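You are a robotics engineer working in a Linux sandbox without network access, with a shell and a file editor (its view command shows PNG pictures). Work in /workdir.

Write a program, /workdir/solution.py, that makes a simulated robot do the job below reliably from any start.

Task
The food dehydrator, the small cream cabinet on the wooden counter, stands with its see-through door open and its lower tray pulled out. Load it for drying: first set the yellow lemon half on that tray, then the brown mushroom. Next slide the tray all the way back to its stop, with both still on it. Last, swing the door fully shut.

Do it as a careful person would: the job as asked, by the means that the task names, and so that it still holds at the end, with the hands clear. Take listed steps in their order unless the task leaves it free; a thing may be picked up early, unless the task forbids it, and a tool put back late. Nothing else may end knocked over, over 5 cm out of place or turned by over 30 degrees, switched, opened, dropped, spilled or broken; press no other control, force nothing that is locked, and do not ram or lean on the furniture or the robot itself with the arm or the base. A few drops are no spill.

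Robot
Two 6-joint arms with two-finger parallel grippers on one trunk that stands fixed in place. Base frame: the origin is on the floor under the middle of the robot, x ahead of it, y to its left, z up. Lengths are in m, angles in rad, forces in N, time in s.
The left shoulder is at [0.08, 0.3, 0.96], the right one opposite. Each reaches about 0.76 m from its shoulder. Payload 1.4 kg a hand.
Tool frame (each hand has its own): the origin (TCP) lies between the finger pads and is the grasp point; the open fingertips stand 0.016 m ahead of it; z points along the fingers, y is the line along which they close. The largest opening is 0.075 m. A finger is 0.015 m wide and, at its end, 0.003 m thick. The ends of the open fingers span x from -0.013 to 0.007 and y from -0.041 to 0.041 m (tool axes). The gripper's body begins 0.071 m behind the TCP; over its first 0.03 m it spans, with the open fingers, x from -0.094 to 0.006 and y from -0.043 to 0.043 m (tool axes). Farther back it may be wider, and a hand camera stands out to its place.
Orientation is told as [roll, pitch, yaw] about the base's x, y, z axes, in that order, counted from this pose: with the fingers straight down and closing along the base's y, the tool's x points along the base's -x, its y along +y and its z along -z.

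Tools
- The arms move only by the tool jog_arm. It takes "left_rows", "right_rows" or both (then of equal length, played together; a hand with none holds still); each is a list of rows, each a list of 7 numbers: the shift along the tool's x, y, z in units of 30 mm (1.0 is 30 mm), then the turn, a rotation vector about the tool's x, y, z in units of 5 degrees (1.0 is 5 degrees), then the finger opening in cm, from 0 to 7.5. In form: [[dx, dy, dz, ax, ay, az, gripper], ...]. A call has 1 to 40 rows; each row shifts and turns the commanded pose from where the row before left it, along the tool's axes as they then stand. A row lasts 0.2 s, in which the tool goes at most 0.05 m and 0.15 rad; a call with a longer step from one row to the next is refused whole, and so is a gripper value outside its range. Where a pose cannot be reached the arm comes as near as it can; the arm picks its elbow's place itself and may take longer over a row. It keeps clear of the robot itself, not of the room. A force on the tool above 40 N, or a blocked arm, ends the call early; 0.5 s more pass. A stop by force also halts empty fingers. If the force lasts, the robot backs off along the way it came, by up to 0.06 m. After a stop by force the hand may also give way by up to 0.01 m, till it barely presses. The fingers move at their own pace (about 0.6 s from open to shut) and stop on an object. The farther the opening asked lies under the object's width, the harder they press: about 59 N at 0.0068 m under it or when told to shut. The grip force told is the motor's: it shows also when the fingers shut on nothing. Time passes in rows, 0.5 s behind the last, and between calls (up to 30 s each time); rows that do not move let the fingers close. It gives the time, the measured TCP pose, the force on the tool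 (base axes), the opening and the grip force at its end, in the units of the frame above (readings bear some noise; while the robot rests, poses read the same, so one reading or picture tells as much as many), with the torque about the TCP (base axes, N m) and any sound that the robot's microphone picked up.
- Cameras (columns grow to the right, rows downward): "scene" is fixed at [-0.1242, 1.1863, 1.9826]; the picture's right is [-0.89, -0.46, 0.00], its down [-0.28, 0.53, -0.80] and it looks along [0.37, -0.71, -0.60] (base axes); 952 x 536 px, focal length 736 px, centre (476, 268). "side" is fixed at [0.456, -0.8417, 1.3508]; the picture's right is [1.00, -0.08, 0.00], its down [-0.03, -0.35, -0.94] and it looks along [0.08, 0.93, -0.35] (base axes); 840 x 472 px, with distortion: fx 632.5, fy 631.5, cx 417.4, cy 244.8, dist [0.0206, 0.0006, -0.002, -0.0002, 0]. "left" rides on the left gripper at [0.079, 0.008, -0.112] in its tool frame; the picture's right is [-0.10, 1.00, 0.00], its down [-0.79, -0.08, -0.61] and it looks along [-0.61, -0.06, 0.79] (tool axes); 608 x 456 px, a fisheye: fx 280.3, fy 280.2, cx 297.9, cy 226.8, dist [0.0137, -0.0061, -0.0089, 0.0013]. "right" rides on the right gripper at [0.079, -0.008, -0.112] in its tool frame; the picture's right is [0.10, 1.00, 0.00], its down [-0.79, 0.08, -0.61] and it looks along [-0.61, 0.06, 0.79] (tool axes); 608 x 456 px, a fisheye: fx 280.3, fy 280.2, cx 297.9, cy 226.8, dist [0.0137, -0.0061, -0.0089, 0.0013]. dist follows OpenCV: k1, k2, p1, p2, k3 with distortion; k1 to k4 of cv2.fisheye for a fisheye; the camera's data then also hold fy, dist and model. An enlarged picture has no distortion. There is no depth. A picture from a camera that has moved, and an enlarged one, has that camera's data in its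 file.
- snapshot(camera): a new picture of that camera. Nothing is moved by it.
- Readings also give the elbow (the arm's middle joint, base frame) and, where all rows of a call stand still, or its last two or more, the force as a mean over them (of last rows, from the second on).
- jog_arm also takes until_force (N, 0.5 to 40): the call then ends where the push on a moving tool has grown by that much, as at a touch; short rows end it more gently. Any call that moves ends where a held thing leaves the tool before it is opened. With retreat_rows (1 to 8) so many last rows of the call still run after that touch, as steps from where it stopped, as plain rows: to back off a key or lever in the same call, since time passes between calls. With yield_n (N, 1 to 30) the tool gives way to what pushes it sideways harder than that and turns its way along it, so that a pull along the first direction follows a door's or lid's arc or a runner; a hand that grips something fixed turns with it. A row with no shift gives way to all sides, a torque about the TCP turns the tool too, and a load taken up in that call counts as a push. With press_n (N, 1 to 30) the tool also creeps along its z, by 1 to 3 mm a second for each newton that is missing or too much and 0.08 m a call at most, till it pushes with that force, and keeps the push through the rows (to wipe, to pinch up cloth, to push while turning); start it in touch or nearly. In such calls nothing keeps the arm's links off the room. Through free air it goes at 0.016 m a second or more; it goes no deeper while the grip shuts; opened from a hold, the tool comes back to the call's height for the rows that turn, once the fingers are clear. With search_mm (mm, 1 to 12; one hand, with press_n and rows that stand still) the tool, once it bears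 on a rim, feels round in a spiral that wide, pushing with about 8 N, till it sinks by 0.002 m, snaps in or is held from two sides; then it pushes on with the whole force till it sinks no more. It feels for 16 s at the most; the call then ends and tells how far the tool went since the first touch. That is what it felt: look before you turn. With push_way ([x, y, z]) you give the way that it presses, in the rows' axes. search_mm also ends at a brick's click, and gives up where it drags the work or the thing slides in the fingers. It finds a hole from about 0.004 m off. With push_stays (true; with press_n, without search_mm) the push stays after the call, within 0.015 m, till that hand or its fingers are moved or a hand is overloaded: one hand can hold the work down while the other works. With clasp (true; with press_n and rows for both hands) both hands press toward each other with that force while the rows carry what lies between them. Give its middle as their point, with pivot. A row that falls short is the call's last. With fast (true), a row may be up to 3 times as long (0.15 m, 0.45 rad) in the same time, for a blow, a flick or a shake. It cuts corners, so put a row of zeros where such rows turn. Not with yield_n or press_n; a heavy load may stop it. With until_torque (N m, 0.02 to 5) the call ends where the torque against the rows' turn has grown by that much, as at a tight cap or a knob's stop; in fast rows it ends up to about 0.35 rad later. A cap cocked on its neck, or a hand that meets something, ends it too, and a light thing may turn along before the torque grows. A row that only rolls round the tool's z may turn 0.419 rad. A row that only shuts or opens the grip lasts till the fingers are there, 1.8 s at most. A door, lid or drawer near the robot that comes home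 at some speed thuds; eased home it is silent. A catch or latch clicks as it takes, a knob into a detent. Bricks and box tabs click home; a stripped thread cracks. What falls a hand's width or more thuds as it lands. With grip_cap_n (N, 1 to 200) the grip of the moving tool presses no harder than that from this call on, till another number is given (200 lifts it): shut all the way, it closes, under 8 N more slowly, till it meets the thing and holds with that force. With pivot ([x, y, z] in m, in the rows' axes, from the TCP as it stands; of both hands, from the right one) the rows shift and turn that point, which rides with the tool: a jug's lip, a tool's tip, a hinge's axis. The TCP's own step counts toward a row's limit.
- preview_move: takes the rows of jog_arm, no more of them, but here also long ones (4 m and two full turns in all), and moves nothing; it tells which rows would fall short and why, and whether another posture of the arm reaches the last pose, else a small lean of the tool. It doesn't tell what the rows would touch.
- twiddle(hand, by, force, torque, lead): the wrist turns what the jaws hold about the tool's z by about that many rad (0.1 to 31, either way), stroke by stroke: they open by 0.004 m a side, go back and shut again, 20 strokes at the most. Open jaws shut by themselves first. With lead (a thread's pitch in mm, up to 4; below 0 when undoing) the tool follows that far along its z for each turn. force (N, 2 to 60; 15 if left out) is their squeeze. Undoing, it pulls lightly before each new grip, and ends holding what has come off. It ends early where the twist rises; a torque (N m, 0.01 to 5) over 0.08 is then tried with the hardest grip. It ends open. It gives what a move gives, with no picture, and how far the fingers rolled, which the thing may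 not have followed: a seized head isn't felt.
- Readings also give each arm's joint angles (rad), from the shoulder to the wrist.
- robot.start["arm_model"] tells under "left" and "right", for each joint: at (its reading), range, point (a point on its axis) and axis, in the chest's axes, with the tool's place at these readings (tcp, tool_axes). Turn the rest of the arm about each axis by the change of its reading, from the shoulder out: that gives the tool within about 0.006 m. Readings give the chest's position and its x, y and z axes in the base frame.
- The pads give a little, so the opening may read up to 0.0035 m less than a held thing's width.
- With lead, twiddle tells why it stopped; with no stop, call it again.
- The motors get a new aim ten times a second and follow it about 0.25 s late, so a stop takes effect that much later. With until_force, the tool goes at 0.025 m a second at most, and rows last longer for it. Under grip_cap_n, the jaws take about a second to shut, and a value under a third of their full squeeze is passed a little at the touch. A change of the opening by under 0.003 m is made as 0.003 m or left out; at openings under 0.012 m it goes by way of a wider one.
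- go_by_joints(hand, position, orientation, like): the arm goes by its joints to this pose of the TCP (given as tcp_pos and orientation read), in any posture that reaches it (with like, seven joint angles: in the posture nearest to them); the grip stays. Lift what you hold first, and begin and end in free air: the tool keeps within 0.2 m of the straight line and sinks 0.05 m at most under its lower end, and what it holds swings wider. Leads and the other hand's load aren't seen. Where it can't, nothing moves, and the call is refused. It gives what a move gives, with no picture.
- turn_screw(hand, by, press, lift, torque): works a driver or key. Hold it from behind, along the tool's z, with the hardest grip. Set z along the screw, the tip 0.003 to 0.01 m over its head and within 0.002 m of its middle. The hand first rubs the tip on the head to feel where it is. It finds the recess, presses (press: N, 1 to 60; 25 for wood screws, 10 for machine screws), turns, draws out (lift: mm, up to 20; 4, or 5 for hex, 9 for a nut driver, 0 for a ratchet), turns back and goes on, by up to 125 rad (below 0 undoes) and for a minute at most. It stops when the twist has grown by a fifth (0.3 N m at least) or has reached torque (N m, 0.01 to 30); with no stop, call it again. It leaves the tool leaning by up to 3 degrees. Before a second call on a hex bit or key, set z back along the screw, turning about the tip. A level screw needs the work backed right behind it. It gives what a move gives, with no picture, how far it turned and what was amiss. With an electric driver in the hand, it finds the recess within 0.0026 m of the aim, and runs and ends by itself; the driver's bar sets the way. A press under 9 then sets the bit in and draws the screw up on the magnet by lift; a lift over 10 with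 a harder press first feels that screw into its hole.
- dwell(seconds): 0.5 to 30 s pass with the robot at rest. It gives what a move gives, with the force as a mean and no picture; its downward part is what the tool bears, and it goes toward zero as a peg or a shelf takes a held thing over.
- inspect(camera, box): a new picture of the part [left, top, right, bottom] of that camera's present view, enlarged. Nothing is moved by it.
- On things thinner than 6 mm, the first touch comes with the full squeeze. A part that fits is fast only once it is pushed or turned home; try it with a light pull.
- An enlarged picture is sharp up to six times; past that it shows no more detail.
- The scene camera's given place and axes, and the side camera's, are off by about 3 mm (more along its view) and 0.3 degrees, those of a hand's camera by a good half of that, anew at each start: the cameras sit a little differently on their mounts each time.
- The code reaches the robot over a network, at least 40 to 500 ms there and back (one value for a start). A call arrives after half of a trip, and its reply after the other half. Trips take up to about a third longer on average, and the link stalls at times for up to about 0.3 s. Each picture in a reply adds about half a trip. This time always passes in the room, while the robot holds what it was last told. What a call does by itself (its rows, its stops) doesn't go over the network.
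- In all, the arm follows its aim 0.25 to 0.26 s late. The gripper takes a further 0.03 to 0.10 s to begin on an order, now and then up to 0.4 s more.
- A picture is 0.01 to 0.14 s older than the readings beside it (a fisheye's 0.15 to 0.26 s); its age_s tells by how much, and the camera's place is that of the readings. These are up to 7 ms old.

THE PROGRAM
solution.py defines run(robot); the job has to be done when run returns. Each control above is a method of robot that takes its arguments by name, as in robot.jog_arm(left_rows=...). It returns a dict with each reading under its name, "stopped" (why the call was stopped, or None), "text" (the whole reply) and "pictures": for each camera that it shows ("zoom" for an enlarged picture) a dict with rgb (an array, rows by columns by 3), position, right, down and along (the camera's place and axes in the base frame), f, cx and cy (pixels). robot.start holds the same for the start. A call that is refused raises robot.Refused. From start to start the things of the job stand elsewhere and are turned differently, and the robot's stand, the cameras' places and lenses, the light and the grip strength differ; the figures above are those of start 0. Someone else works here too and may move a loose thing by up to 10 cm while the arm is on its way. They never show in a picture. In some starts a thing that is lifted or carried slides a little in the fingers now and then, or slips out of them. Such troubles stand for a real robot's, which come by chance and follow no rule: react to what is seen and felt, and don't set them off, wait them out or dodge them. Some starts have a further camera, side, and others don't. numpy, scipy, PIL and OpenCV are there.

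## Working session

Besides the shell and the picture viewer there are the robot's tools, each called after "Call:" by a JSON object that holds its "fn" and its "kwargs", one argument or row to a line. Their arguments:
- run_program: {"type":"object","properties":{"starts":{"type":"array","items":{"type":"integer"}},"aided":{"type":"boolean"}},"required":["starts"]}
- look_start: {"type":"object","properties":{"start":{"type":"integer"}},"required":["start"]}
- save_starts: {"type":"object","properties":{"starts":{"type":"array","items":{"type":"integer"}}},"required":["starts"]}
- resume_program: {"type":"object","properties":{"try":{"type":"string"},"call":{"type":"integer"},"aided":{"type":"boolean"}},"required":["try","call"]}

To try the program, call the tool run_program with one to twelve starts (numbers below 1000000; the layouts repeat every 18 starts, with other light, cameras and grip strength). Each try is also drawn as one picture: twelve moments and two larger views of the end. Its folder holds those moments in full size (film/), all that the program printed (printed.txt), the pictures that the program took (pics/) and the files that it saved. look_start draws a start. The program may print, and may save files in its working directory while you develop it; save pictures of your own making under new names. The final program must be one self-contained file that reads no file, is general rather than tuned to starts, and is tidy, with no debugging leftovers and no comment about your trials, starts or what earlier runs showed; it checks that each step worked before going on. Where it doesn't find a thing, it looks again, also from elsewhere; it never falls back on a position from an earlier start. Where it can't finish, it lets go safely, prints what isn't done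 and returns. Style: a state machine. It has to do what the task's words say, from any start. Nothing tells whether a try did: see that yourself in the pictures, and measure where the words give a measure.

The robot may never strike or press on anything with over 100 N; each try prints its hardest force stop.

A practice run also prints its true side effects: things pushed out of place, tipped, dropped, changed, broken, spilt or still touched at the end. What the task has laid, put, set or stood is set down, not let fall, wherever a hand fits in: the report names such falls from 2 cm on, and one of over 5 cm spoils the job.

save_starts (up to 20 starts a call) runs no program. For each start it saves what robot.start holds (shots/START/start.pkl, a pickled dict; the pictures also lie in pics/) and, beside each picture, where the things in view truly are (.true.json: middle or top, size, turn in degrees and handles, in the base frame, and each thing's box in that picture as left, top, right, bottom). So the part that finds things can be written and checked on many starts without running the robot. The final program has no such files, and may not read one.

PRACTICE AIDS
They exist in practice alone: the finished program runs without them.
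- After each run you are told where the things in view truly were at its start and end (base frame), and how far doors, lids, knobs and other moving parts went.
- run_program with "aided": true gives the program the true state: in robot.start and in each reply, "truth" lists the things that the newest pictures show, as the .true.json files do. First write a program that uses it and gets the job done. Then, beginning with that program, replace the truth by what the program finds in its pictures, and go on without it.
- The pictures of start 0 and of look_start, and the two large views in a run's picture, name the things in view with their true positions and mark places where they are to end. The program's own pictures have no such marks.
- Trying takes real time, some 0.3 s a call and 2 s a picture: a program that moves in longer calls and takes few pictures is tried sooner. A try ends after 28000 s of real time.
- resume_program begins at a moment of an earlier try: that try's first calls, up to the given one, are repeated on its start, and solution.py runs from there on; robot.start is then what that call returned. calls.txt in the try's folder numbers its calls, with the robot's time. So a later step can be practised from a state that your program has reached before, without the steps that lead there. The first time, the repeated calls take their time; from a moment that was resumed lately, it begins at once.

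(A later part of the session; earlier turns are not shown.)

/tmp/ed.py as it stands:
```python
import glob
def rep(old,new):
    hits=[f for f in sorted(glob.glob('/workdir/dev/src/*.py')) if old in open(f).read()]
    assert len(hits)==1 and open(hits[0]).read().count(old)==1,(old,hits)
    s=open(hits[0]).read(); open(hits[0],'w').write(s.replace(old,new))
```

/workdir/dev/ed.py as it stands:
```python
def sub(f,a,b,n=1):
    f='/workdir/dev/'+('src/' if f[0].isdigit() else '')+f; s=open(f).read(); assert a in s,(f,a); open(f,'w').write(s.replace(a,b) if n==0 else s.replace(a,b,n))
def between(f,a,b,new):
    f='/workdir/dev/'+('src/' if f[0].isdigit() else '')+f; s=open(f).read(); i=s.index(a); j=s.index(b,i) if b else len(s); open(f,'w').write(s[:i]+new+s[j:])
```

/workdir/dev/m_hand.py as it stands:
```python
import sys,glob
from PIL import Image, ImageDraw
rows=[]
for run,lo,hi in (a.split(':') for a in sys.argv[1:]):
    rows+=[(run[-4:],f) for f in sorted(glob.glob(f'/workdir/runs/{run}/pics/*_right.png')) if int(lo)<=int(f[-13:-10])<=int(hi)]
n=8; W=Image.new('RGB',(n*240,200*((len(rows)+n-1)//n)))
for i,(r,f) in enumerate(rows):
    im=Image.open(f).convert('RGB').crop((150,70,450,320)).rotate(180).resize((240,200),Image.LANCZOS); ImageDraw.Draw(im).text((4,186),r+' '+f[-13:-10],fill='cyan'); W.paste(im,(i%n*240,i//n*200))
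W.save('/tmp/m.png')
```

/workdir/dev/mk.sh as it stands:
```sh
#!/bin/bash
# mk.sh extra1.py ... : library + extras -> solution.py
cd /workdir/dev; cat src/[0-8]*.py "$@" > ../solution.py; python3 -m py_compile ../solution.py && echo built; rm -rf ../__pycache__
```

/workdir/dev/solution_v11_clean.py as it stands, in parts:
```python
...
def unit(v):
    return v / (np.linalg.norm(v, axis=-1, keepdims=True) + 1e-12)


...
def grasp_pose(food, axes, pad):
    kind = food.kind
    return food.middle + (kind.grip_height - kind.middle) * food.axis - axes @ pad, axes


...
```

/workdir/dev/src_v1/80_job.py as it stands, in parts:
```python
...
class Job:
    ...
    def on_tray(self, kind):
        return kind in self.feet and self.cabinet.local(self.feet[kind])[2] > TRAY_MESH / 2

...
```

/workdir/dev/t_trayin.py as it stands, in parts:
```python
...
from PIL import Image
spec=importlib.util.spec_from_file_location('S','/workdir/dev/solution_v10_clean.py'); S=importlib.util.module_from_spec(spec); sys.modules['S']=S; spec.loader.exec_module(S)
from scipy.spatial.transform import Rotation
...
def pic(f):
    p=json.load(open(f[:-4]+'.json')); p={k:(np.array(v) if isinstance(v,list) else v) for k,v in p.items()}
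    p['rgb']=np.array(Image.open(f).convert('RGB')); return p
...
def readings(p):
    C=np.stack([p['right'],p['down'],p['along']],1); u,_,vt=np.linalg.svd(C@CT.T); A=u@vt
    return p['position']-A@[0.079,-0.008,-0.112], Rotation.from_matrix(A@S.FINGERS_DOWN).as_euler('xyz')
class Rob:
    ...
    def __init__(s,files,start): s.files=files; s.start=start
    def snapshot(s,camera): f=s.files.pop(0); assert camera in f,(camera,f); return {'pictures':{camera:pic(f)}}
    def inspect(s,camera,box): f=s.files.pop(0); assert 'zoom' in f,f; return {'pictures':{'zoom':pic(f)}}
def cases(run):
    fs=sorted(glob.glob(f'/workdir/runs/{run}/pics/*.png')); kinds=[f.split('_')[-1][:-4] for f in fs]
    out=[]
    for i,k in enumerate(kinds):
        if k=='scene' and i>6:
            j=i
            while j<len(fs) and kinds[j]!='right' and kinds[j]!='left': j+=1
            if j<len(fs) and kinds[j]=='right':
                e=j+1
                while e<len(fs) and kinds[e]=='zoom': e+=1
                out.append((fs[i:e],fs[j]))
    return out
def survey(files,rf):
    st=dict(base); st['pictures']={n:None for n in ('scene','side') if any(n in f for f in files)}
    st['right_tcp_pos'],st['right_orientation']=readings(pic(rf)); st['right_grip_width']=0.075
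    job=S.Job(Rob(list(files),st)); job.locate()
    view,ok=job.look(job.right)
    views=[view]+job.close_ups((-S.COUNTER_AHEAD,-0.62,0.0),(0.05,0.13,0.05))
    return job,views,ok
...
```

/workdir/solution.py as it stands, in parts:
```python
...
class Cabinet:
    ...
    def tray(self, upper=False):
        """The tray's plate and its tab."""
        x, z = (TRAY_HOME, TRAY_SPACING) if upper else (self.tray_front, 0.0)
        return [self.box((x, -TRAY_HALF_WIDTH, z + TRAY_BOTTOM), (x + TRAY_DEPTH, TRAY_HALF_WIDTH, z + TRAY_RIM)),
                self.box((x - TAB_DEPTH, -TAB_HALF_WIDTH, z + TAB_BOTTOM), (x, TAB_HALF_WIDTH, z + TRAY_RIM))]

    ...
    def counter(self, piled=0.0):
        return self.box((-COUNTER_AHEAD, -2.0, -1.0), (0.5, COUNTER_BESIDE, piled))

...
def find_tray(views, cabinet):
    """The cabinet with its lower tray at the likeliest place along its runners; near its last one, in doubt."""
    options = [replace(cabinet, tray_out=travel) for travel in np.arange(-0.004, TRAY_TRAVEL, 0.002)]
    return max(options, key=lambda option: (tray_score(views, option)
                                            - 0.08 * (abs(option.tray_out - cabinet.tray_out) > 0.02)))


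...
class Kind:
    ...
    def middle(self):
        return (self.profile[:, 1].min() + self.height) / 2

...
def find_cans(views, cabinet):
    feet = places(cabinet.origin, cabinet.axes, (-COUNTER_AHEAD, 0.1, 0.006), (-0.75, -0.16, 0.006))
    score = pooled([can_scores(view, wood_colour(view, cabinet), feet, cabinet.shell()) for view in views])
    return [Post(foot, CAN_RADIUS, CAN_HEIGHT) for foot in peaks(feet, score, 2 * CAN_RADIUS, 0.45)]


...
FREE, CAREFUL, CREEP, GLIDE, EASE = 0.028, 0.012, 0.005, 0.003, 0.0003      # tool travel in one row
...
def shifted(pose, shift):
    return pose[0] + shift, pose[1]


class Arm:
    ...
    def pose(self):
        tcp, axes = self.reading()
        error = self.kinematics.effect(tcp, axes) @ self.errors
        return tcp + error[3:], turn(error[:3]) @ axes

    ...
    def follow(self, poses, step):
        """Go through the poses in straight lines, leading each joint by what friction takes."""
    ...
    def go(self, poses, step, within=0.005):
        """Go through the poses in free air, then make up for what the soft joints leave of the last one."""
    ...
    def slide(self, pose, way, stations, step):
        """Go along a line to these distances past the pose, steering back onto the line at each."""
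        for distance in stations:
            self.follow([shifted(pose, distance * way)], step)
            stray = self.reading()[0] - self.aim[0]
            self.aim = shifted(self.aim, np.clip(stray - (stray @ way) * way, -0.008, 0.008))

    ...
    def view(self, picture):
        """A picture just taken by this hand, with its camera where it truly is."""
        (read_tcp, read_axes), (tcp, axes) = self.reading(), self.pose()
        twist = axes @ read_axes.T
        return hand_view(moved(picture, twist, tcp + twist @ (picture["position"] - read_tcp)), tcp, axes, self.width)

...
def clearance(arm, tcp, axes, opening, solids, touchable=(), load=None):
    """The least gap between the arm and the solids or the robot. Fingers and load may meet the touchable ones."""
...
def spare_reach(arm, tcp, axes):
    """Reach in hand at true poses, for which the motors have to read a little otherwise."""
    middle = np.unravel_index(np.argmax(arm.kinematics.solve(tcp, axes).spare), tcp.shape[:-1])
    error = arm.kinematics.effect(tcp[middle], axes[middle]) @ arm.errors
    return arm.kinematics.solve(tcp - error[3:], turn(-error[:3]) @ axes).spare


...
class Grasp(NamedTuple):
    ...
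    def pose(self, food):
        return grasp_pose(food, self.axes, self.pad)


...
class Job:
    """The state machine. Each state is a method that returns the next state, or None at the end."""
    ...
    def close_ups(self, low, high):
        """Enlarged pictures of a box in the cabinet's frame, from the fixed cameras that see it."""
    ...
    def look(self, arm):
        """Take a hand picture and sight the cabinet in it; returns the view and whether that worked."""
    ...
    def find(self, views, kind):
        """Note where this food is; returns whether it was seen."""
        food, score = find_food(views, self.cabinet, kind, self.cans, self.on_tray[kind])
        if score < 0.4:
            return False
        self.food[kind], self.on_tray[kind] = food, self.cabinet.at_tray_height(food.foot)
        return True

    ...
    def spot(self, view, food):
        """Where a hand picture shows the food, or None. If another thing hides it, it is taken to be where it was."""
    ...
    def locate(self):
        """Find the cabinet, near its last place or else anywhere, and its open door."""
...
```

View /tmp/m.png

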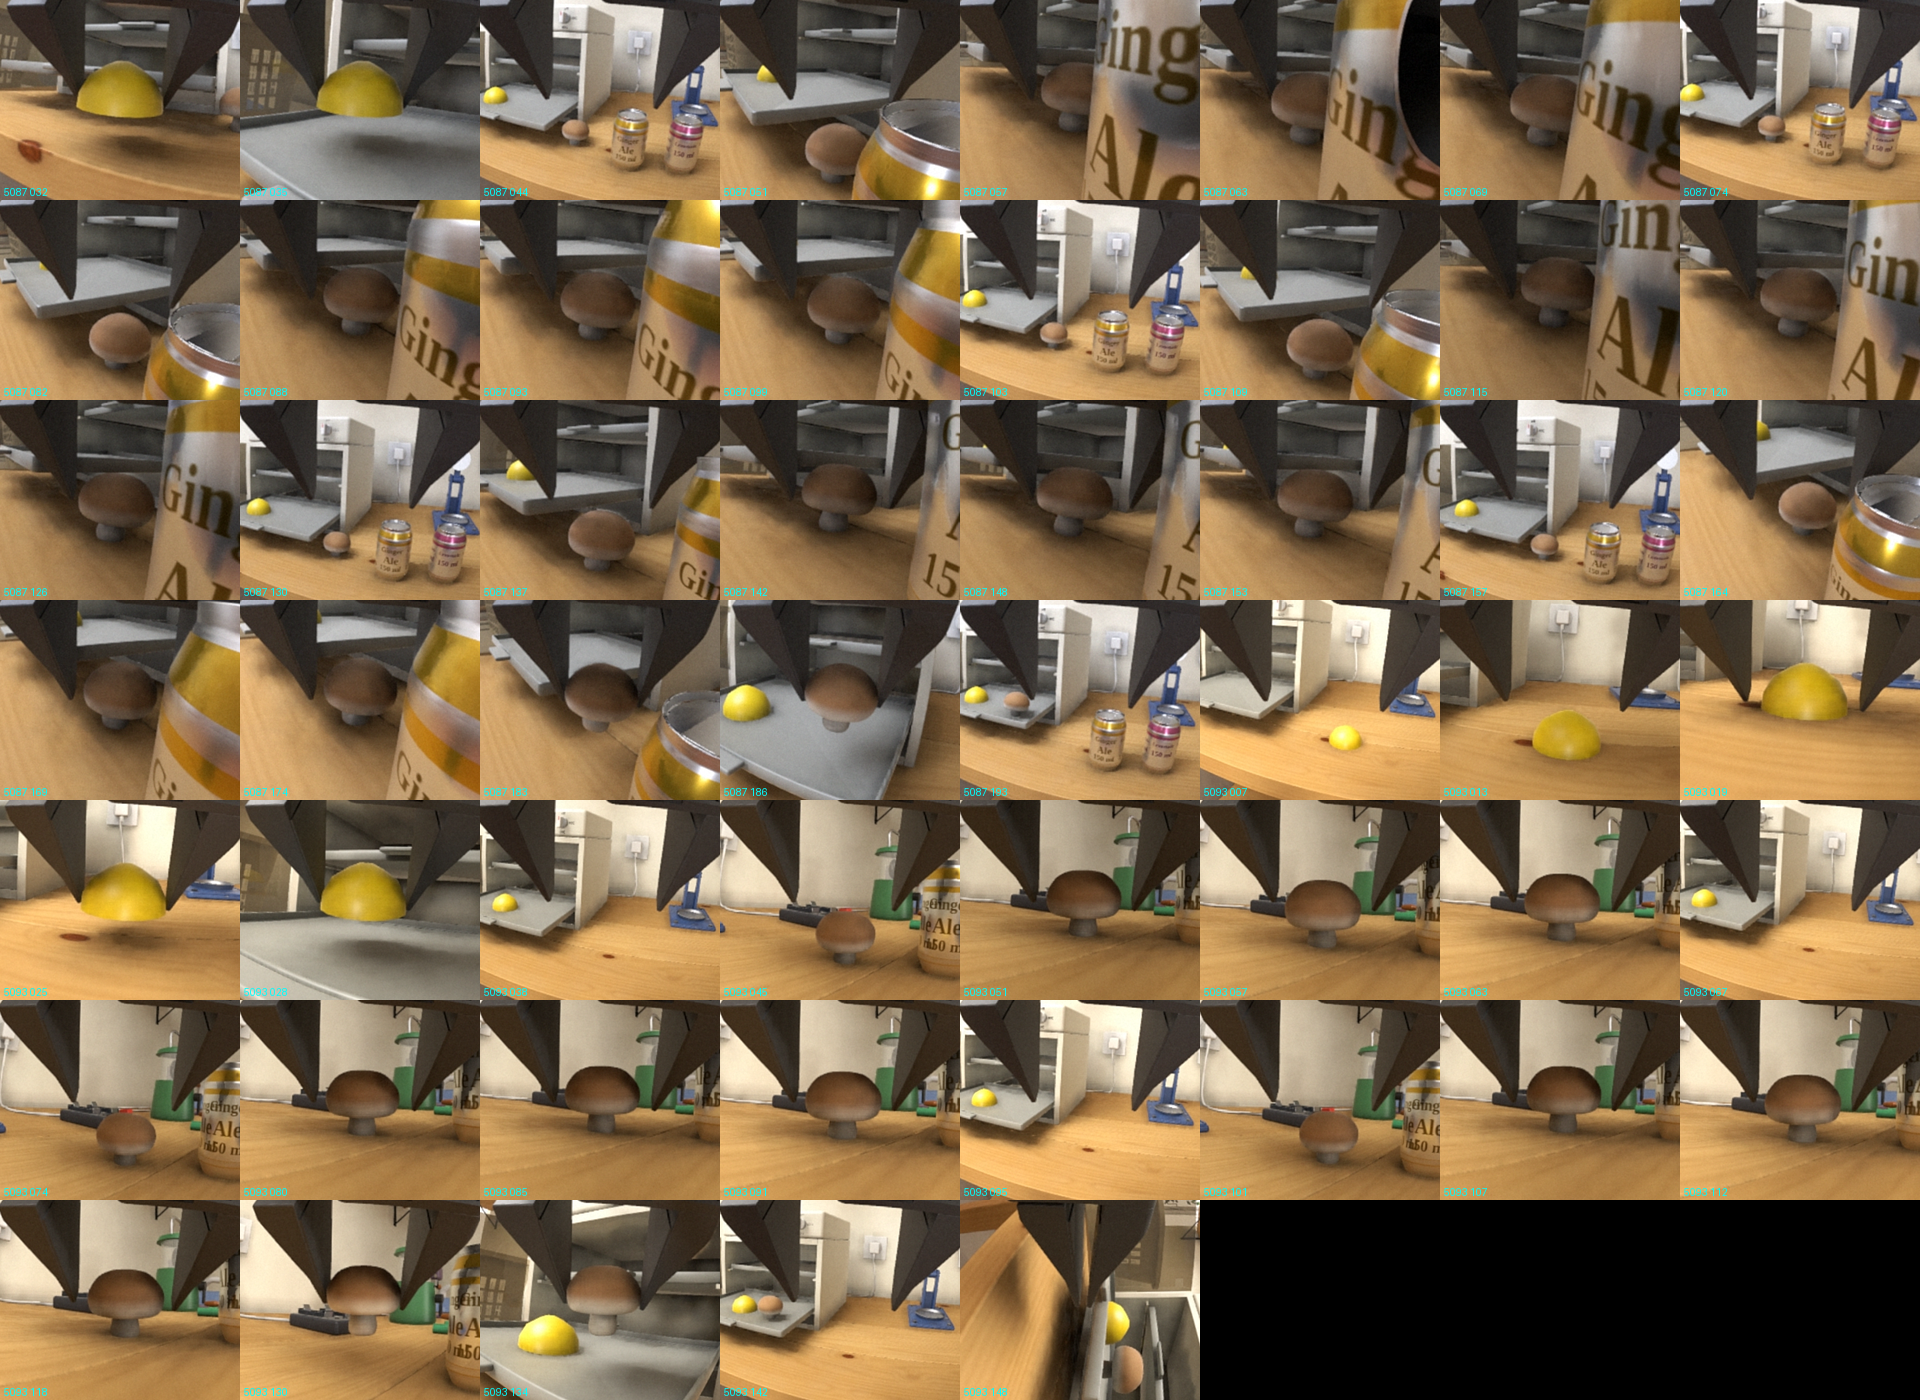

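```bash
cd /workdir/dev; sed -i 's/solution_v10_clean/solution_v11_clean/' t_trayin.py; cat > t_off.py <<'E'
# where the grip point of the food lies in the tool's frame, at each hand picture near it
from t_trayin import *
def play(run,lo,hi):
    fs=sorted(glob.glob(f'/workdir/runs/{run}/pics/*.png')); fs=[f for f in fs if '/000_' not in f]
    kinds=[f.split('_')[-1][:-4] for f in fs]
    st=dict(base); st['pictures']={n:None for n in ('scene','side') if n in kinds}
    n=len(st['pictures']); rob=Rob(fs[:2*n],st); job=S.Job(rob); job.locate(); since=0
    for i in range(2*n,len(fs)):
        if kinds[i]!='right' or not lo<=int(fs[i][-13:-10])<=hi: continue
        r=job.right.readings; r['right_tcp_pos'],r['right_orientation']=readings(pic(fs[i]))
        if kinds[i+1]=='zoom':
            r['right_grip_width']=0.075; rob.files=fs[i:i+1+n]; view,ok=job.look(job.right)
            views=[view]+job.close_ups((-S.COUNTER_AHEAD,-0.62,0.0),(0.05,0.13,0.05))
            job.cabinet=S.find_tray(views,job.cabinet); job.cans=S.find_cans(views,job.cabinet)
            for k in S.FOOD: job.find(views,k)
            kind=next((k for k in S.FOOD if not job.on_tray[k]),None); since=0
            if kind is None: break
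            food=job.food[kind]; print(run,fs[i][-13:-10],'survey',kind.name,food.middle.round(4),'tray',round(job.cabinet.tray_out,3))
        else:
            since+=1; r['right_grip_width']=kind.release; rob.files=[fs[i]]
            v=job.look(job.right)[0] if since==1 else job.right.view(job.right.snapshot())
            b=job.spot(v,food); kept=b is food; food=b or food
            tcp,axes=job.right.pose(); g=food.middle+(kind.grip_height-kind.middle)*food.axis; z=axes[:,2]
            sol=job.cabinet.tray()
            cl=lambda s:S.clearance(job.right,tcp,axes,kind.release,s)*1000
            print('    ',fs[i][-13:-10],'tool',((g-tcp)@axes*1000).round(1),'world',((g-tcp)*1000).round(1),'none' if b is None else 'kept' if kept else '',
                  f'tilt {np.degrees(np.arccos(-z[2])):.0f} yaw {np.degrees(np.arctan2(z[1],z[0])):.0f} tray {cl(sol):.0f} cans {cl(job.cans):.0f} counter {cl([job.cabinet.counter()]):.0f} reach {S.spare_reach(job.right,tcp,axes)*1000:.0f}')
for a in sys.argv[1:]:
    run,lo,hi=a.split(':'); play(run,int(lo),int(hi))
E
export OMP_NUM_THREADS=1 OPENBLAS_NUM_THREADS=1
python3 t_off.py 084_start5087:40:180 > /tmp/a.txt 2>&1 & python3 t_off.py 084_start5093:35:125 > /tmp/b.txt 2>&1; wait; cat /tmp/a.txt /tmp/b.txt; n=$(grep -n "    def jog" ../solution.py | cut -d: -f1); sed -n "${n},$((n+80))p" ../solution.py; n=$(grep -n "^def clearance" ../solution.py | cut -d: -f1); sed -n "${n},$((n+18))p" ../solution.py
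```

```text
084_start5087 044 survey mushroom [ 0.5828 -0.1725  0.9304] tray 0.16
     051 tool [24.8  1.  51.7] world [ 11.   14.9 -54.3]  tilt 44 yaw 51 tray 24 cans 21 counter 66 reach 63
     057 tool [-1.7  2.4 11.6] world [ 4.   8.9 -7. ]  tilt 45 yaw 51 tray 5 cans 0 counter 17 reach 80
     063 tool [ 9.   5.2 10.3] world [ -3.3   3.9 -13.7] kept tilt 45 yaw 49 tray -1 cans 10 counter 24 reach 72
     069 tool [11.   4.1 11.4] world [ -2.    2.6 -16.1] none tilt 47 yaw 46 tray -2 cans 11 counter 25 reach 85
084_start5087 074 survey mushroom [ 0.58   -0.17    0.9304] tray 0.164
     082 tool [13.5  0.5 56.2] world [ 15.5  20.2 -51.9]  tilt 40 yaw 51 tray 27 cans 17 counter 64 reach 52
     088 tool [ 3.  -0.5  7.8] world [ 2.   1.8 -8. ]  tilt 40 yaw 51 tray 5 cans 8 counter 21 reach 63
     093 tool [7.1 0.5 7.1] world [ -0.8  -0.4 -10. ]  tilt 40 yaw 50 tray 4 cans 11 counter 24 reach 63
     099 tool [ 7.6 -3.3 12.9] world [  3.8  -0.4 -14.8]  tilt 39 yaw 52 tray 1 cans 15 counter 28 reach 56
084_start5087 103 survey mushroom [ 0.5801 -0.1701  0.9304] tray 0.16
     109 tool [22.3 -0.4 48.2] world [ 11.7  13.6 -50. ]  tilt 45 yaw 51 tray 20 cans 18 counter 62 reach 69
     115 tool [-6.9  4.  12.8] world [ 5.5 13.4 -4.1]  tilt 45 yaw 52 tray 4 cans -0 counter 14 reach 82
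     120 tool [ 0.4  3.  14.4] world [  4.    9.5 -10.4]  tilt 45 yaw 51 tray 2 cans 2 counter 20 reach 82
     126 tool [ 5.3  3.3 13.3] world [  1.2   6.5 -13.2]  tilt 45 yaw 50 tray 1 cans 5 counter 23 reach 81
084_start5087 130 survey mushroom [ 0.5803 -0.1702  0.9303] tray 0.156
     137 tool [18.3 -1.7 40.6] world [ 13.1  10.9 -41.2]  tilt 47 yaw 44 tray 13 cans 5 counter 54 reach 92
     142 tool [ 0.9  1.4 10.3] world [ 4.1  5.8 -7.6]  tilt 48 yaw 43 tray 3 cans -7 counter 17 reach 106
     148 tool [ 0.6  5.  12.2] world [ 3.   9.5 -8.7]  tilt 48 yaw 42 tray 2 cans -5 counter 19 reach 106
     153 tool [ 4.3  3.5 11.8] world [  1.9   6.2 -11.3]  tilt 46 yaw 42 tray 1 cans -0 counter 20 reach 100
084_start5087 157 survey mushroom [ 0.5801 -0.1702  0.9303] tray 0.148
     164 tool [-15.4  -2.9  53.7] world [ 28.   30.6 -37.5]  tilt 32 yaw 52 tray 30 cans -1 counter 49 reach 45
     169 tool [-2.   1.1 11.6] world [ 4.2  6.9 -8.6]  tilt 33 yaw 51 tray 5 cans 16 counter 20 reach 42
     174 tool [-3.9  1.1 10.4] world [ 4.8  7.5 -6.7] none tilt 33 yaw 50 tray 6 cans 15 counter 18 reach 43
084_start5093 038 survey mushroom [ 0.6817 -0.5206  0.931 ] tray 0.16
     045 tool [ 8.7 -4.2 57.5] world [ 20.4 -39.  -38.2]  tilt 58 yaw -57 tray 194 cans 21 counter 44 reach 24
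     051 tool [ 3.6 -1.8 12.8] world [ 3.4 -8.5 -9.8]  tilt 58 yaw -57 tray 227 cans 4 counter 11 reach 16
     057 tool [10.4 -1.8 13.8] world [  2.1  -6.3 -16. ]  tilt 59 yaw -57 tray 229 cans 2 counter 16 reach 15
     063 tool [ 6.2 -1.1 13. ] world [  3.5  -7.1 -12. ]  tilt 58 yaw -57 tray 229 cans 2 counter 13 reach 16
084_start5093 067 survey mushroom [ 0.6816 -0.5209  0.9311] tray 0.16
     074 tool [ 9.6 -4.6 59.4] world [ 20.4 -40.3 -40. ]  tilt 58 yaw -57 tray 195 cans 21 counter 45 reach 23
     080 tool [ 1.  -0.9 15.9] world [  6.4 -11.4  -9.2]  tilt 58 yaw -57 tray 227 cans 3 counter 12 reach 20
     085 tool [ 1.5 -0.7 11. ] world [ 4.1 -7.5 -7.1]  tilt 58 yaw -57 tray 230 cans 1 counter 9 reach 17
     091 tool [ 6.  -1.8 10.9] world [  2.   -6.  -10.8]  tilt 58 yaw -57 tray 232 cans -1 counter 13 reach 16
084_start5093 095 survey mushroom [ 0.6816 -0.5211  0.9312] tray 0.16
     101 tool [ 7.9 -6.8 59.8] world [ 19.5 -42.2 -39.1]  tilt 57 yaw -57 tray 194 cans 23 counter 45 reach 23
     107 tool [-0.  -1.5 12.6] world [ 4.5 -9.8 -6.6]  tilt 58 yaw -57 tray 229 cans 2 counter 9 reach 18
     112 tool [ 7.9 -1.6 11.8] world [  2.   -5.8 -12.9]  tilt 58 yaw -57 tray 232 cans -1 counter 13 reach 16
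     118 tool [ 4.7 -3.2 10. ] world [ 0.8 -6.8 -9.2]  tilt 59 yaw -56 tray 231 cans 0 counter 10 reach 18
    def jog(self, rows, openings=None, **limits):
        """Play rows of [shift, turn]; returns why they were stopped, or None."""
        rows = [[*map(float, row), 100 * float(opening)]
                for row, opening in zip(rows, openings or [self.opening] * len(rows))]
        for first in range(0, len(rows), MOST_ROWS):
            try:
                reply = self.robot.jog_arm(**{f"{self.hand}_rows": rows[first:first + MOST_ROWS]}, **limits)
            except self.robot.Refused as refusal:
                reply = {"stopped": str(refusal)}
            self.readings.update(reply)
            self.clicks += "click" in str(reply.get("heard"))
            if reply["stopped"]:
                self.aim, self.drag = self.reading(), np.zeros(6)
                return reply["stopped"]
            if "out of reach" in reply["text"]:
                wanted, self.aim = self.aim, self.reading()
                if np.linalg.norm(wanted[0] - self.aim[0]) > 0.02:
                    return "a pose on its way is out of reach"
        return None

    def follow(self, poses, step):
        """Go through the poses in straight lines, leading each joint by what friction takes."""
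        rows, travel, command = [], 0.0, self.command()
        for pose in poses:
            (tcp, axes), (to_tcp, to_axes) = self.aim, self.reading_for(*pose)
            shift, twist = to_tcp - tcp, rotvec(to_axes @ axes.T)
            count = int(max(np.linalg.norm(shift) / step, np.linalg.norm(twist) / min(5 * step, 0.1))) + 1
            for share in np.arange(1, count + 1) / count:
                self.aim = tcp + share * shift, turn(share * twist) @ axes
                effect = self.kinematics.effect(*self.aim)[:, :6]
                joints = np.linalg.lstsq(effect, np.concatenate([twist, shift]) / count, rcond=1e-3)[0]
                self.drag = np.clip(self.drag + 8 * joints / FRICTION_LAG, -1, 1)
                (was, was_axes), command = command, self.command()
                rows.append(np.concatenate([(command[0] - was) @ was_axes / ROW_SHIFT,
                                            rotvec(was_axes.T @ command[1]) / ROW_TURN]))
            travel += np.linalg.norm(shift) + 0.15 * np.linalg.norm(twist)
        self.covariance = self.covariance + np.diag(DRIFT ** 2) * (min(travel, 0.3) / 0.3)
        stopped = self.jog(rows + [np.zeros(6)])
        if stopped:
            raise Blocked(f"the {self.hand} arm: {stopped}")

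    def go(self, poses, step, within=0.005):
        """Go through the poses in free air, then make up for what the soft joints leave of the last one."""
        self.follow(poses, step)
        for _ in range(3):
            self.aim = self.reading()
            if self.miss(poses[-1]) < within:
                break
            self.follow(poses[-1:], CAREFUL)

    def slide(self, pose, way, stations, step):
        """Go along a line to these distances past the pose, steering back onto the line at each."""
        for distance in stations:
            self.follow([shifted(pose, distance * way)], step)
            stray = self.reading()[0] - self.aim[0]
            self.aim = shifted(self.aim, np.clip(stray - (stray @ way) * way, -0.008, 0.008))

    def press(self, pose, way, give):
        """Push on from just before the pose until the hand is held back by `give`; returns how far past it that is.

        Half as much will do if the force has grown too. Alone it won't, as the joints move in small jerks.
        """
        history = []
        for depth in np.arange(-0.006, 0.04, 0.6 * give):
            self.follow([shifted(pose, depth * way)], EASE)
            reached, force = (self.pose()[0] - pose[0]) @ way, -self.force @ way
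            now = np.array([depth - reached, force])
            lag, strain = now - np.median(history or [now], 0)
            history.append(now)
            held_back = lag > (give / 2 if strain > 4 else give) and reached > -0.009
            if held_back or reached > OVERRUN or force > 30:
                break
        return reached

    def miss(self, pose):
        tcp, axes = self.pose()
        return max(np.linalg.norm(pose[0] - tcp), 0.1 * np.linalg.norm(rotvec(pose[1] @ axes.T)))

    def open_to(self, opening, **limits):
        self.opening = opening
        self.jog([np.zeros(6)] * 2, **limits)
def clearance(arm, tcp, axes, opening, solids, touchable=(), load=None):
    """The least gap between the arm and the solids or the robot. Fingers and load may meet the touchable ones."""
    centres, radii = arm.kinematics.balls(tcp, axes, opening)
    gaps = [(solid.distance(centres[..., FINGER_COUNT:, :]) - radii[FINGER_COUNT:]).min(-1) for solid in touchable]
    gaps += [(part.distance(centres[..., :HAND_COUNT, :]) - radii[:HAND_COUNT]).min(-1) for part in arm.kinematics.body]
    if load:
        points = tcp[..., None, :] + load.points() @ np.swapaxes(axes, -1, -2)
        centres, radii = np.concatenate([centres, points], -2), np.concatenate([radii, np.zeros(points.shape[-2])])
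    gaps += [(solid.distance(centres) - radii).min(-1) for solid in solids]
    return np.min(gaps, 0)


def spare_reach(arm, tcp, axes):
    """Reach in hand at true poses, for which the motors have to read a little otherwise."""
    middle = np.unravel_index(np.argmax(arm.kinematics.solve(tcp, axes).spare), tcp.shape[:-1])
    error = arm.kinematics.effect(tcp[middle], axes[middle]) @ arm.errors
    return arm.kinematics.solve(tcp - error[3:], turn(-error[:3]) @ axes).spare
```

```bash
cd /workdir/dev; cat > t_off2.py <<'E'
# residual of the hand at the grasp pose, split along and across its way, for every attempt
from t_trayin import *
def play(run):
    fs=sorted(glob.glob(f'/workdir/runs/{run}/pics/*.png')); fs=[f for f in fs if '/000_' not in f]
    kinds=[f.split('_')[-1][:-4] for f in fs]
    st=dict(base); st['pictures']={n:None for n in ('scene','side') if n in kinds}
    n=len(st['pictures']); rob=Rob(fs[:2*n],st); job=S.Job(rob); job.locate(); since=0; line=''
    for i in range(2*n,len(fs)-1):
        if kinds[i]=='scene': break
        if kinds[i]!='right': continue
        r=job.right.readings; r['right_tcp_pos'],r['right_orientation']=readings(pic(fs[i]))
        if kinds[i+1]=='zoom':
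            r['right_grip_width']=0.075; rob.files=fs[i:i+1+n]; view,ok=job.look(job.right)
            views=[view]+job.close_ups((-S.COUNTER_AHEAD,-0.62,0.0),(0.05,0.13,0.05))
            job.cabinet=S.find_tray(views,job.cabinet); job.cans=S.find_cans(views,job.cabinet)
            kind=next((k for k in S.FOOD if not job.on_tray[k] and job.find(views,k) and not job.on_tray[k]),None); since=0
            if kind is None: break
            food=job.food[kind]; line+=f' |{kind.name[0].upper()}'
        else:
            since+=1; r['right_grip_width']=kind.release; rob.files=[fs[i]]
            tcp,axes=job.right.pose()
            if since>1 and (np.linalg.norm(tcp-food.middle)>0.03 or tcp[2]>food.middle[2]+0.016): continue
            v=job.look(job.right)[0] if since==1 else job.right.view(job.right.snapshot())
            food=job.spot(v,food) or food; tcp,axes=job.right.pose()
            res=S.grasp_pose(food,axes,kind.pads[0])[0]-tcp
            if since==1: way=S.unit(res)
            else: line+=f' {res@way*1000:.0f}/{np.linalg.norm(res-res@way*way)*1000:.0f}'
    print(run[-4:],line,flush=True)
for a in sys.argv[1:]: play(a)
E
export OMP_NUM_THREADS=1 OPENBLAS_NUM_THREADS=1
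ls ../runs | grep -E '^0(79|81|84)_' | grep -v 5087 | timeout 570 xargs -P2 -n4 python3 t_off2.py
```

```text
5075  |L 4/2 |M 11/2
5071  |L 4/2 |M 7/5 2/1
5072  |L 3/2 |M 5/1
5076  |L 6/2 1/2 |M 11/2 |M 7/3
5073  |L -1/5 |M 10/3
5074  |L 2/3 |M 4/1
5077  |L 12/5 16/3 |L 19/1 11/2 12/1 |L 9/6 15/3 12/6 |L 8/6 14/3 14/4 |L 6/3 5/1 |M 3/1
5079  |L 5/3 |M 3/2
5078  |L 2/2 |M 1/4
5075  |L 3/2 |M 15/1 15/5 13/11 |M 12/1
5082  |L 5/1 |M 1/3
5080  |L 4/2 |M 9/5
5083  |L |L 3/2 |M 2/2
5081  |L |L 2/1 |M 3/1
5084  |L |L 4/4 2/2 |M 4/1
5086  |L |L 3/2 |M 5/2
5085  |L 2/2 |M -0/2
5088  |L 1/3 |M 10/2
5091  |L 3/4 |M 5/2
5089  |L 3/0 |M 5/5 2/1
5092  |L |L 7/3 5/1 |M 1/1
5090  |L 1/3 |M 4/6 3/2
5093  |L 4/3 |M 14/4 16/10 15/7 |M 16/1 12/2 13/6 |M 13/0 14/8 12/6
5095  |L 3/3 4/3 4/3 |M 3/2
5094  |L 4/1 |M 11/1
```

```bash
cd /workdir/dev; python3 - <<'E'
import sys; sys.path.insert(0,'/tmp')
from ed import rep
rep('''        """Bring the fingers round the food, guided by the hand's camera."""
''','''        """Bring the fingers round the food, guided by the hand's camera. A later go makes up for falling short."""
''')
rep('''        length = np.linalg.norm(approach)
        for start, within in ((length, 0.005), (0.02, 0.006), (0.02, 0.009)):
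            pose = self.grasp.pose(food)
            arm.go([shifted(pose, start * unit(approach))], CAREFUL, 0.01)
            arm.slide(pose, -unit(approach), [-0.45 * start, -0.2 * start, 0.0], CREEP)
''','''        length, way = np.linalg.norm(approach), -unit(approach)
        for start, make_up, within in ((length, 0.0, 0.005), (0.02, 0.007, 0.006), (0.02, 0.01, 0.009)):
            pose = self.grasp.pose(food)
            arm.go([shifted(pose, -start * way)], CAREFUL, 0.01)
            arm.slide(pose, way, [-0.45 * start, -0.2 * start, 0.0], CREEP)
            short = min((pose[0] - arm.pose()[0]) @ way, make_up)
            if short > 0.003:
                arm.follow([shifted(pose, short * way)], GLIDE)
''')
E
./mk.sh; awk 'length>120' ../solution.py; cp ../solution.py solution_v12_clean.py; rm -rf src_v12; cp -r src src_v12
```

```text
built
```

Call:
{"fn": "run_program", "kwargs": {
  "starts": [5093,5077,5075,5087]
}}

```text
start 5093: the program ran to its end; ended at 283 s after 129 calls; force stops 0; side effects: none; picture: runs/085_start5093/film.png
truly, at the start (base frame, m): lemon half middle [0.64, -0.279, 0.915], turned -176.0 degrees; lower dehydrator tray mesh top [0.69, -0.02, 0.943], turned -90.0 degrees; mushroom middle [0.681, -0.519, 0.922], turned -163.0 degrees; lower dehydrator tray middle [0.687, -0.02, 0.943], slid to 0.16 (shut 0.0, open 0.17); dehydrator door middle [0.576, 0.161, 1.0], turned to 108.0 degrees (shut 0.0, open 110.0); tumble dryer start button middle [0.501, 0.365, 0.76], slid to -0.0 (shut 0.0, open 0.002); tumble dryer power button middle [0.501, 0.47, 0.76], slid to -0.0 (shut 0.0, open 0.002); empty ginger ale can middle [0.6, -0.553, 0.944], turned -90.0 degrees; tumble dryer program dial middle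 [0.493, 0.625, 0.776], turned to 0.0 degrees (shut 0.0, open 315.0); empty lemonade can middle [0.61, -0.638, 0.944], turned -90.0 degrees; dehydrator dial middle [0.709, -0.11, 1.13], turned to 0.0 degrees (shut 0.0, open 180.0)
truly, at the end (base frame, m): lower dehydrator tray middle [0.847, -0.02, 0.943], slid to 0.0 (shut 0.0, open 0.17); dehydrator door middle [0.715, -0.025, 1.0], turned to 0.0 degrees (shut 0.0, open 110.0); dehydrator dial middle [0.709, -0.11, 1.13], turned to 0.0 degrees (shut 0.0, open 180.0); tumble dryer start button middle [0.501, 0.365, 0.76], slid to -0.0 (shut 0.0, open 0.002); upper dehydrator tray middle [0.847, -0.02, 1.018], slid to 0.0 (shut 0.0, open 0.17); tumble dryer power button middle [0.501, 0.47, 0.76], slid to -0.0 (shut 0.0, open 0.002); food dehydrator middle [0.85, -0.02, 1.03], turned -90.0 degrees
truly, parts that move: lower dehydrator tray slides from 0 (shut) to 170 (open) mm: 160 at the start, -0 to 160 on the way, 0 at the end; dehydrator door turns from 0 (shut) to 110 (open) degrees: 108 at the start, 0 to 108 on the way, 0 at the end; tumble dryer start button slides from 0 (shut) to 2 (open) mm: -0 at the start, -0 to -0 on the way, -0 at the end; tumble dryer power button slides from 0 (shut) to 2 (open) mm: -0 at the start, -0 to -0 on the way, -0 at the end; tumble dryer program dial turns from 0 (shut) to 315 (open) degrees: 0 at the start, 0 to 0 on the way, 0 at the end; dehydrator dial turns from 0 (shut) to 180 (open) degrees: 0 at the start, 0 to 0 on the way, 0 at the end; upper dehydrator tray slides from 0 (shut) to 170 (open) mm: 0 at the start, 0 to 0 on the way, 0 at the end; clothes peg jaw turns from 0 (shut) to 14 (open) degrees: -0 at the start, -0 to -0 on the way, -0 at the end

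start 5077: the program ran to its end; ended at 364 s after 183 calls; force stops 0; side effects: none; picture: runs/085_start5077/film.png
truly, at the start (base frame, m): lemon half middle [0.698, -0.176, 0.915], turned 33.0 degrees; lower dehydrator tray mesh top [0.74, -0.02, 0.943], turned -90.0 degrees; mushroom middle [0.59, -0.198, 0.922], turned 121.0 degrees; lower dehydrator tray middle [0.737, -0.02, 0.943], slid to 0.16 (shut 0.0, open 0.17); dehydrator door middle [0.626, 0.161, 1.0], turned to 108.0 degrees (shut 0.0, open 110.0); tumble dryer start button middle [0.551, 0.365, 0.76], slid to -0.0 (shut 0.0, open 0.002); tumble dryer power button middle [0.551, 0.47, 0.76], slid to -0.0 (shut 0.0, open 0.002); empty ginger ale can middle [0.65, -0.343, 0.944], turned -90.0 degrees; empty lemonade can middle [0.66, -0.428, 0.944], turned -90.0 degrees; tumble dryer program dial middle [0.543, 0.625, 0.776], turned to 0.0 degrees (shut 0.0, open 315.0); rechargeable battery middle [0.73, -0.558, 0.907], turned -90.0 degrees
truly, at the end (base frame, m): lower dehydrator tray middle [0.897, -0.02, 0.943], slid to 0.0 (shut 0.0, open 0.17); dehydrator door middle [0.765, -0.025, 1.0], turned to 0.0 degrees (shut 0.0, open 110.0); empty ginger ale can middle [0.65, -0.343, 0.944], turned -90.0 degrees; dehydrator dial middle [0.759, -0.11, 1.13], turned to 0.0 degrees (shut 0.0, open 180.0); empty lemonade can middle [0.66, -0.428, 0.944], turned -90.0 degrees; tumble dryer start button middle [0.551, 0.365, 0.76], slid to -0.0 (shut 0.0, open 0.002); upper dehydrator tray middle [0.897, -0.02, 1.018], slid to 0.0 (shut 0.0, open 0.17); food dehydrator middle [0.9, -0.02, 1.03], turned -90.0 degrees; tumble dryer power button middle [0.551, 0.47, 0.76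], slid to -0.0 (shut 0.0, open 0.002)
truly, parts that move: lower dehydrator tray slides from 0 (shut) to 170 (open) mm: 160 at the start, -0 to 160 on the way, 0 at the end; dehydrator door turns from 0 (shut) to 110 (open) degrees: 108 at the start, 0 to 108 on the way, 0 at the end; tumble dryer start button slides from 0 (shut) to 2 (open) mm: -0 at the start, -0 to -0 on the way, -0 at the end; tumble dryer power button slides from 0 (shut) to 2 (open) mm: -0 at the start, -0 to -0 on the way, -0 at the end; tumble dryer program dial turns from 0 (shut) to 315 (open) degrees: 0 at the start, 0 to 0 on the way, 0 at the end; dehydrator dial turns from 0 (shut) to 180 (open) degrees: 0 at the start, 0 to 0 on the way, 0 at the end; upper dehydrator tray slides from 0 (shut) to 170 (open) mm: 0 at the start, 0 to 0 on the way, 0 at the end; clothes peg jaw turns from 0 (shut) to 14 (open) degrees: -0 at the start, -0 to -0 on the way, -0 at the end

start 5075: the program ran to its end; ended at 379 s after 156 calls; force stops 0; side effects: none; picture: runs/085_start5075/film.png
truly, at the start (base frame, m): lemon half middle [0.64, -0.279, 0.915], turned -176.0 degrees; lower dehydrator tray mesh top [0.69, -0.02, 0.943], turned -90.0 degrees; mushroom middle [0.681, -0.519, 0.922], turned -163.0 degrees; lower dehydrator tray middle [0.687, -0.02, 0.943], slid to 0.16 (shut 0.0, open 0.17); dehydrator door middle [0.576, 0.161, 1.0], turned to 108.0 degrees (shut 0.0, open 110.0); tumble dryer start button middle [0.501, 0.365, 0.76], slid to -0.0 (shut 0.0, open 0.002); tumble dryer power button middle [0.501, 0.47, 0.76], slid to -0.0 (shut 0.0, open 0.002); empty ginger ale can middle [0.6, -0.553, 0.944], turned -90.0 degrees; tumble dryer program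 dial middle [0.493, 0.625, 0.776], turned to 0.0 degrees (shut 0.0, open 315.0); empty lemonade can middle [0.61, -0.638, 0.944], turned -90.0 degrees; dehydrator dial middle [0.709, -0.11, 1.13], turned to 0.0 degrees (shut 0.0, open 180.0)
truly, at the end (base frame, m): lower dehydrator tray middle [0.847, -0.02, 0.943], slid to 0.0 (shut 0.0, open 0.17); dehydrator door middle [0.715, -0.025, 1.0], turned to 0.0 degrees (shut 0.0, open 110.0); dehydrator dial middle [0.709, -0.11, 1.13], turned to 0.0 degrees (shut 0.0, open 180.0); tumble dryer start button middle [0.501, 0.365, 0.76], slid to -0.0 (shut 0.0, open 0.002); upper dehydrator tray middle [0.847, -0.02, 1.018], slid to 0.0 (shut 0.0, open 0.17); food dehydrator middle [0.85, -0.02, 1.03], turned -90.0 degrees; tumble dryer power button middle [0.501, 0.47, 0.76], slid to -0.0 (shut 0.0, open 0.002)
truly, parts that move: lower dehydrator tray slides from 0 (shut) to 170 (open) mm: 160 at the start, -0 to 160 on the way, 0 at the end; dehydrator door turns from 0 (shut) to 110 (open) degrees: 108 at the start, -0 to 108 on the way, 0 at the end; tumble dryer start button slides from 0 (shut) to 2 (open) mm: -0 at the start, -0 to -0 on the way, -0 at the end; tumble dryer power button slides from 0 (shut) to 2 (open) mm: -0 at the start, -0 to -0 on the way, -0 at the end; tumble dryer program dial turns from 0 (shut) to 315 (open) degrees: 0 at the start, 0 to 0 on the way, 0 at the end; dehydrator dial turns from 0 (shut) to 180 (open) degrees: 0 at the start, 0 to 0 on the way, 0 at the end; upper dehydrator tray slides from 0 (shut) to 170 (open) mm: 0 at the start, 0 to 0 on the way, 0 at the end; clothes peg jaw turns from 0 (shut) to 14 (open) degrees: -0 at the start, -0 to -0 on the way, -0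 at the end

start 5087: the program ran to its end; ended at 279 s after 125 calls; force stops 0; side effects: none; picture: runs/085_start5087/film.png
truly, at the start (base frame, m): lemon half middle [0.5, -0.08, 0.915], turned 65.0 degrees; lower dehydrator tray mesh top [0.64, -0.02, 0.943], turned -90.0 degrees; mushroom middle [0.587, -0.176, 0.922], turned 76.0 degrees; lower dehydrator tray middle [0.637, -0.02, 0.943], slid to 0.16 (shut 0.0, open 0.17); dehydrator door middle [0.526, 0.161, 1.0], turned to 108.0 degrees (shut 0.0, open 110.0); tumble dryer start button middle [0.451, 0.365, 0.76], slid to -0.0 (shut 0.0, open 0.002); empty ginger ale can middle [0.55, -0.279, 0.944], turned -90.0 degrees; empty lemonade can middle [0.56, -0.364, 0.944], turned -90.0 degrees; tumble dryer power button middle [0.451, 0.47, 0.76], slid to -0.0 (shut 0.0, open 0.002); rechargeable battery middle [0.63, -0.494, 0.907], turned -90.0 degrees; rechargeable battery middle [0.642, -0.534, 0.907], turned -81.0 degrees; tumble dryer program dial middle [0.443, 0.625, 0.776], turned to 0.0 degrees (shut 0.0, open 315.0); rechargeable battery middle [0.63, -0.574, 0.907], turned -72.0 degrees; rechargeable battery middle [0.642, -0.614, 0.907], turned -63.0 degrees; dehydrator dial middle [0.659, -0.11, 1.13], turned to 0.0 degrees (shut 0.0, open 180.0); empty tonic can middle [0.54, -0.694, 0.944], turned 0.0 degrees
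truly, at the end (base frame, m): lower dehydrator tray middle [0.797, -0.02, 0.943], slid to 0.0 (shut 0.0, open 0.17); dehydrator door middle [0.664, -0.025, 1.0], turned to 0.0 degrees (shut 0.0, open 110.0); empty ginger ale can middle [0.55, -0.279, 0.944], turned -90.0 degrees; dehydrator dial middle [0.659, -0.11, 1.13], turned to 0.0 degrees (shut 0.0, open 180.0); empty lemonade can middle [0.56, -0.364, 0.944], turned -90.0 degrees; tumble dryer start button middle [0.451, 0.365, 0.76], slid to -0.0 (shut 0.0, open 0.002); upper dehydrator tray middle [0.797, -0.02, 1.018], slid to 0.0 (shut 0.0, open 0.17); tumble dryer power button middle [0.451, 0.47, 0.76], slid to -0.0 (shut 0.0, open 0.002); food dehydrator middle [0.8, -0.02, 1.03], turned -90.0 degrees
truly, parts that move: lower dehydrator tray slides from 0 (shut) to 170 (open) mm: 160 at the start, -0 to 160 on the way, 0 at the end; dehydrator door turns from 0 (shut) to 110 (open) degrees: 108 at the start, -0 to 108 on the way, 0 at the end; tumble dryer start button slides from 0 (shut) to 2 (open) mm: -0 at the start, -0 to -0 on the way, -0 at the end; tumble dryer power button slides from 0 (shut) to 2 (open) mm: -0 at the start, -0 to -0 on the way, -0 at the end; tumble dryer program dial turns from 0 (shut) to 315 (open) degrees: 0 at the start, 0 to 0 on the way, 0 at the end; dehydrator dial turns from 0 (shut) to 180 (open) degrees: 0 at the start, 0 to 0 on the way, 0 at the end; upper dehydrator tray slides from 0 (shut) to 170 (open) mm: 0 at the start, 0 to 0 on the way, 0 at the end; clothes peg jaw turns from 0 (shut) to 14 (open) degrees: -0 at the start, -0 to -0 on the way, -0 at the end
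```

```bash
cd /workdir/dev; export OMP_NUM_THREADS=1 OPENBLAS_NUM_THREADS=1
ls ../runs | grep -E '^085_' | timeout 570 xargs -P2 -n2 python3 t_off2.py; cat ../runs/085_*/printed.txt; python3 m_hand.py 085_start5077:5:200 085_start5075:35:170
```

```text
5075  |L 4/3 |M 15/4 8/1
5087  |L |L 5/6 5/1 |M 16/6
5093  |L 4/6 3/2 |M 13/1 7/2
5077  |L 7/3 7/4 14/5 |L 16/2 7/4 13/8 |L 6/6 12/6 6/7 |M 3/2
```

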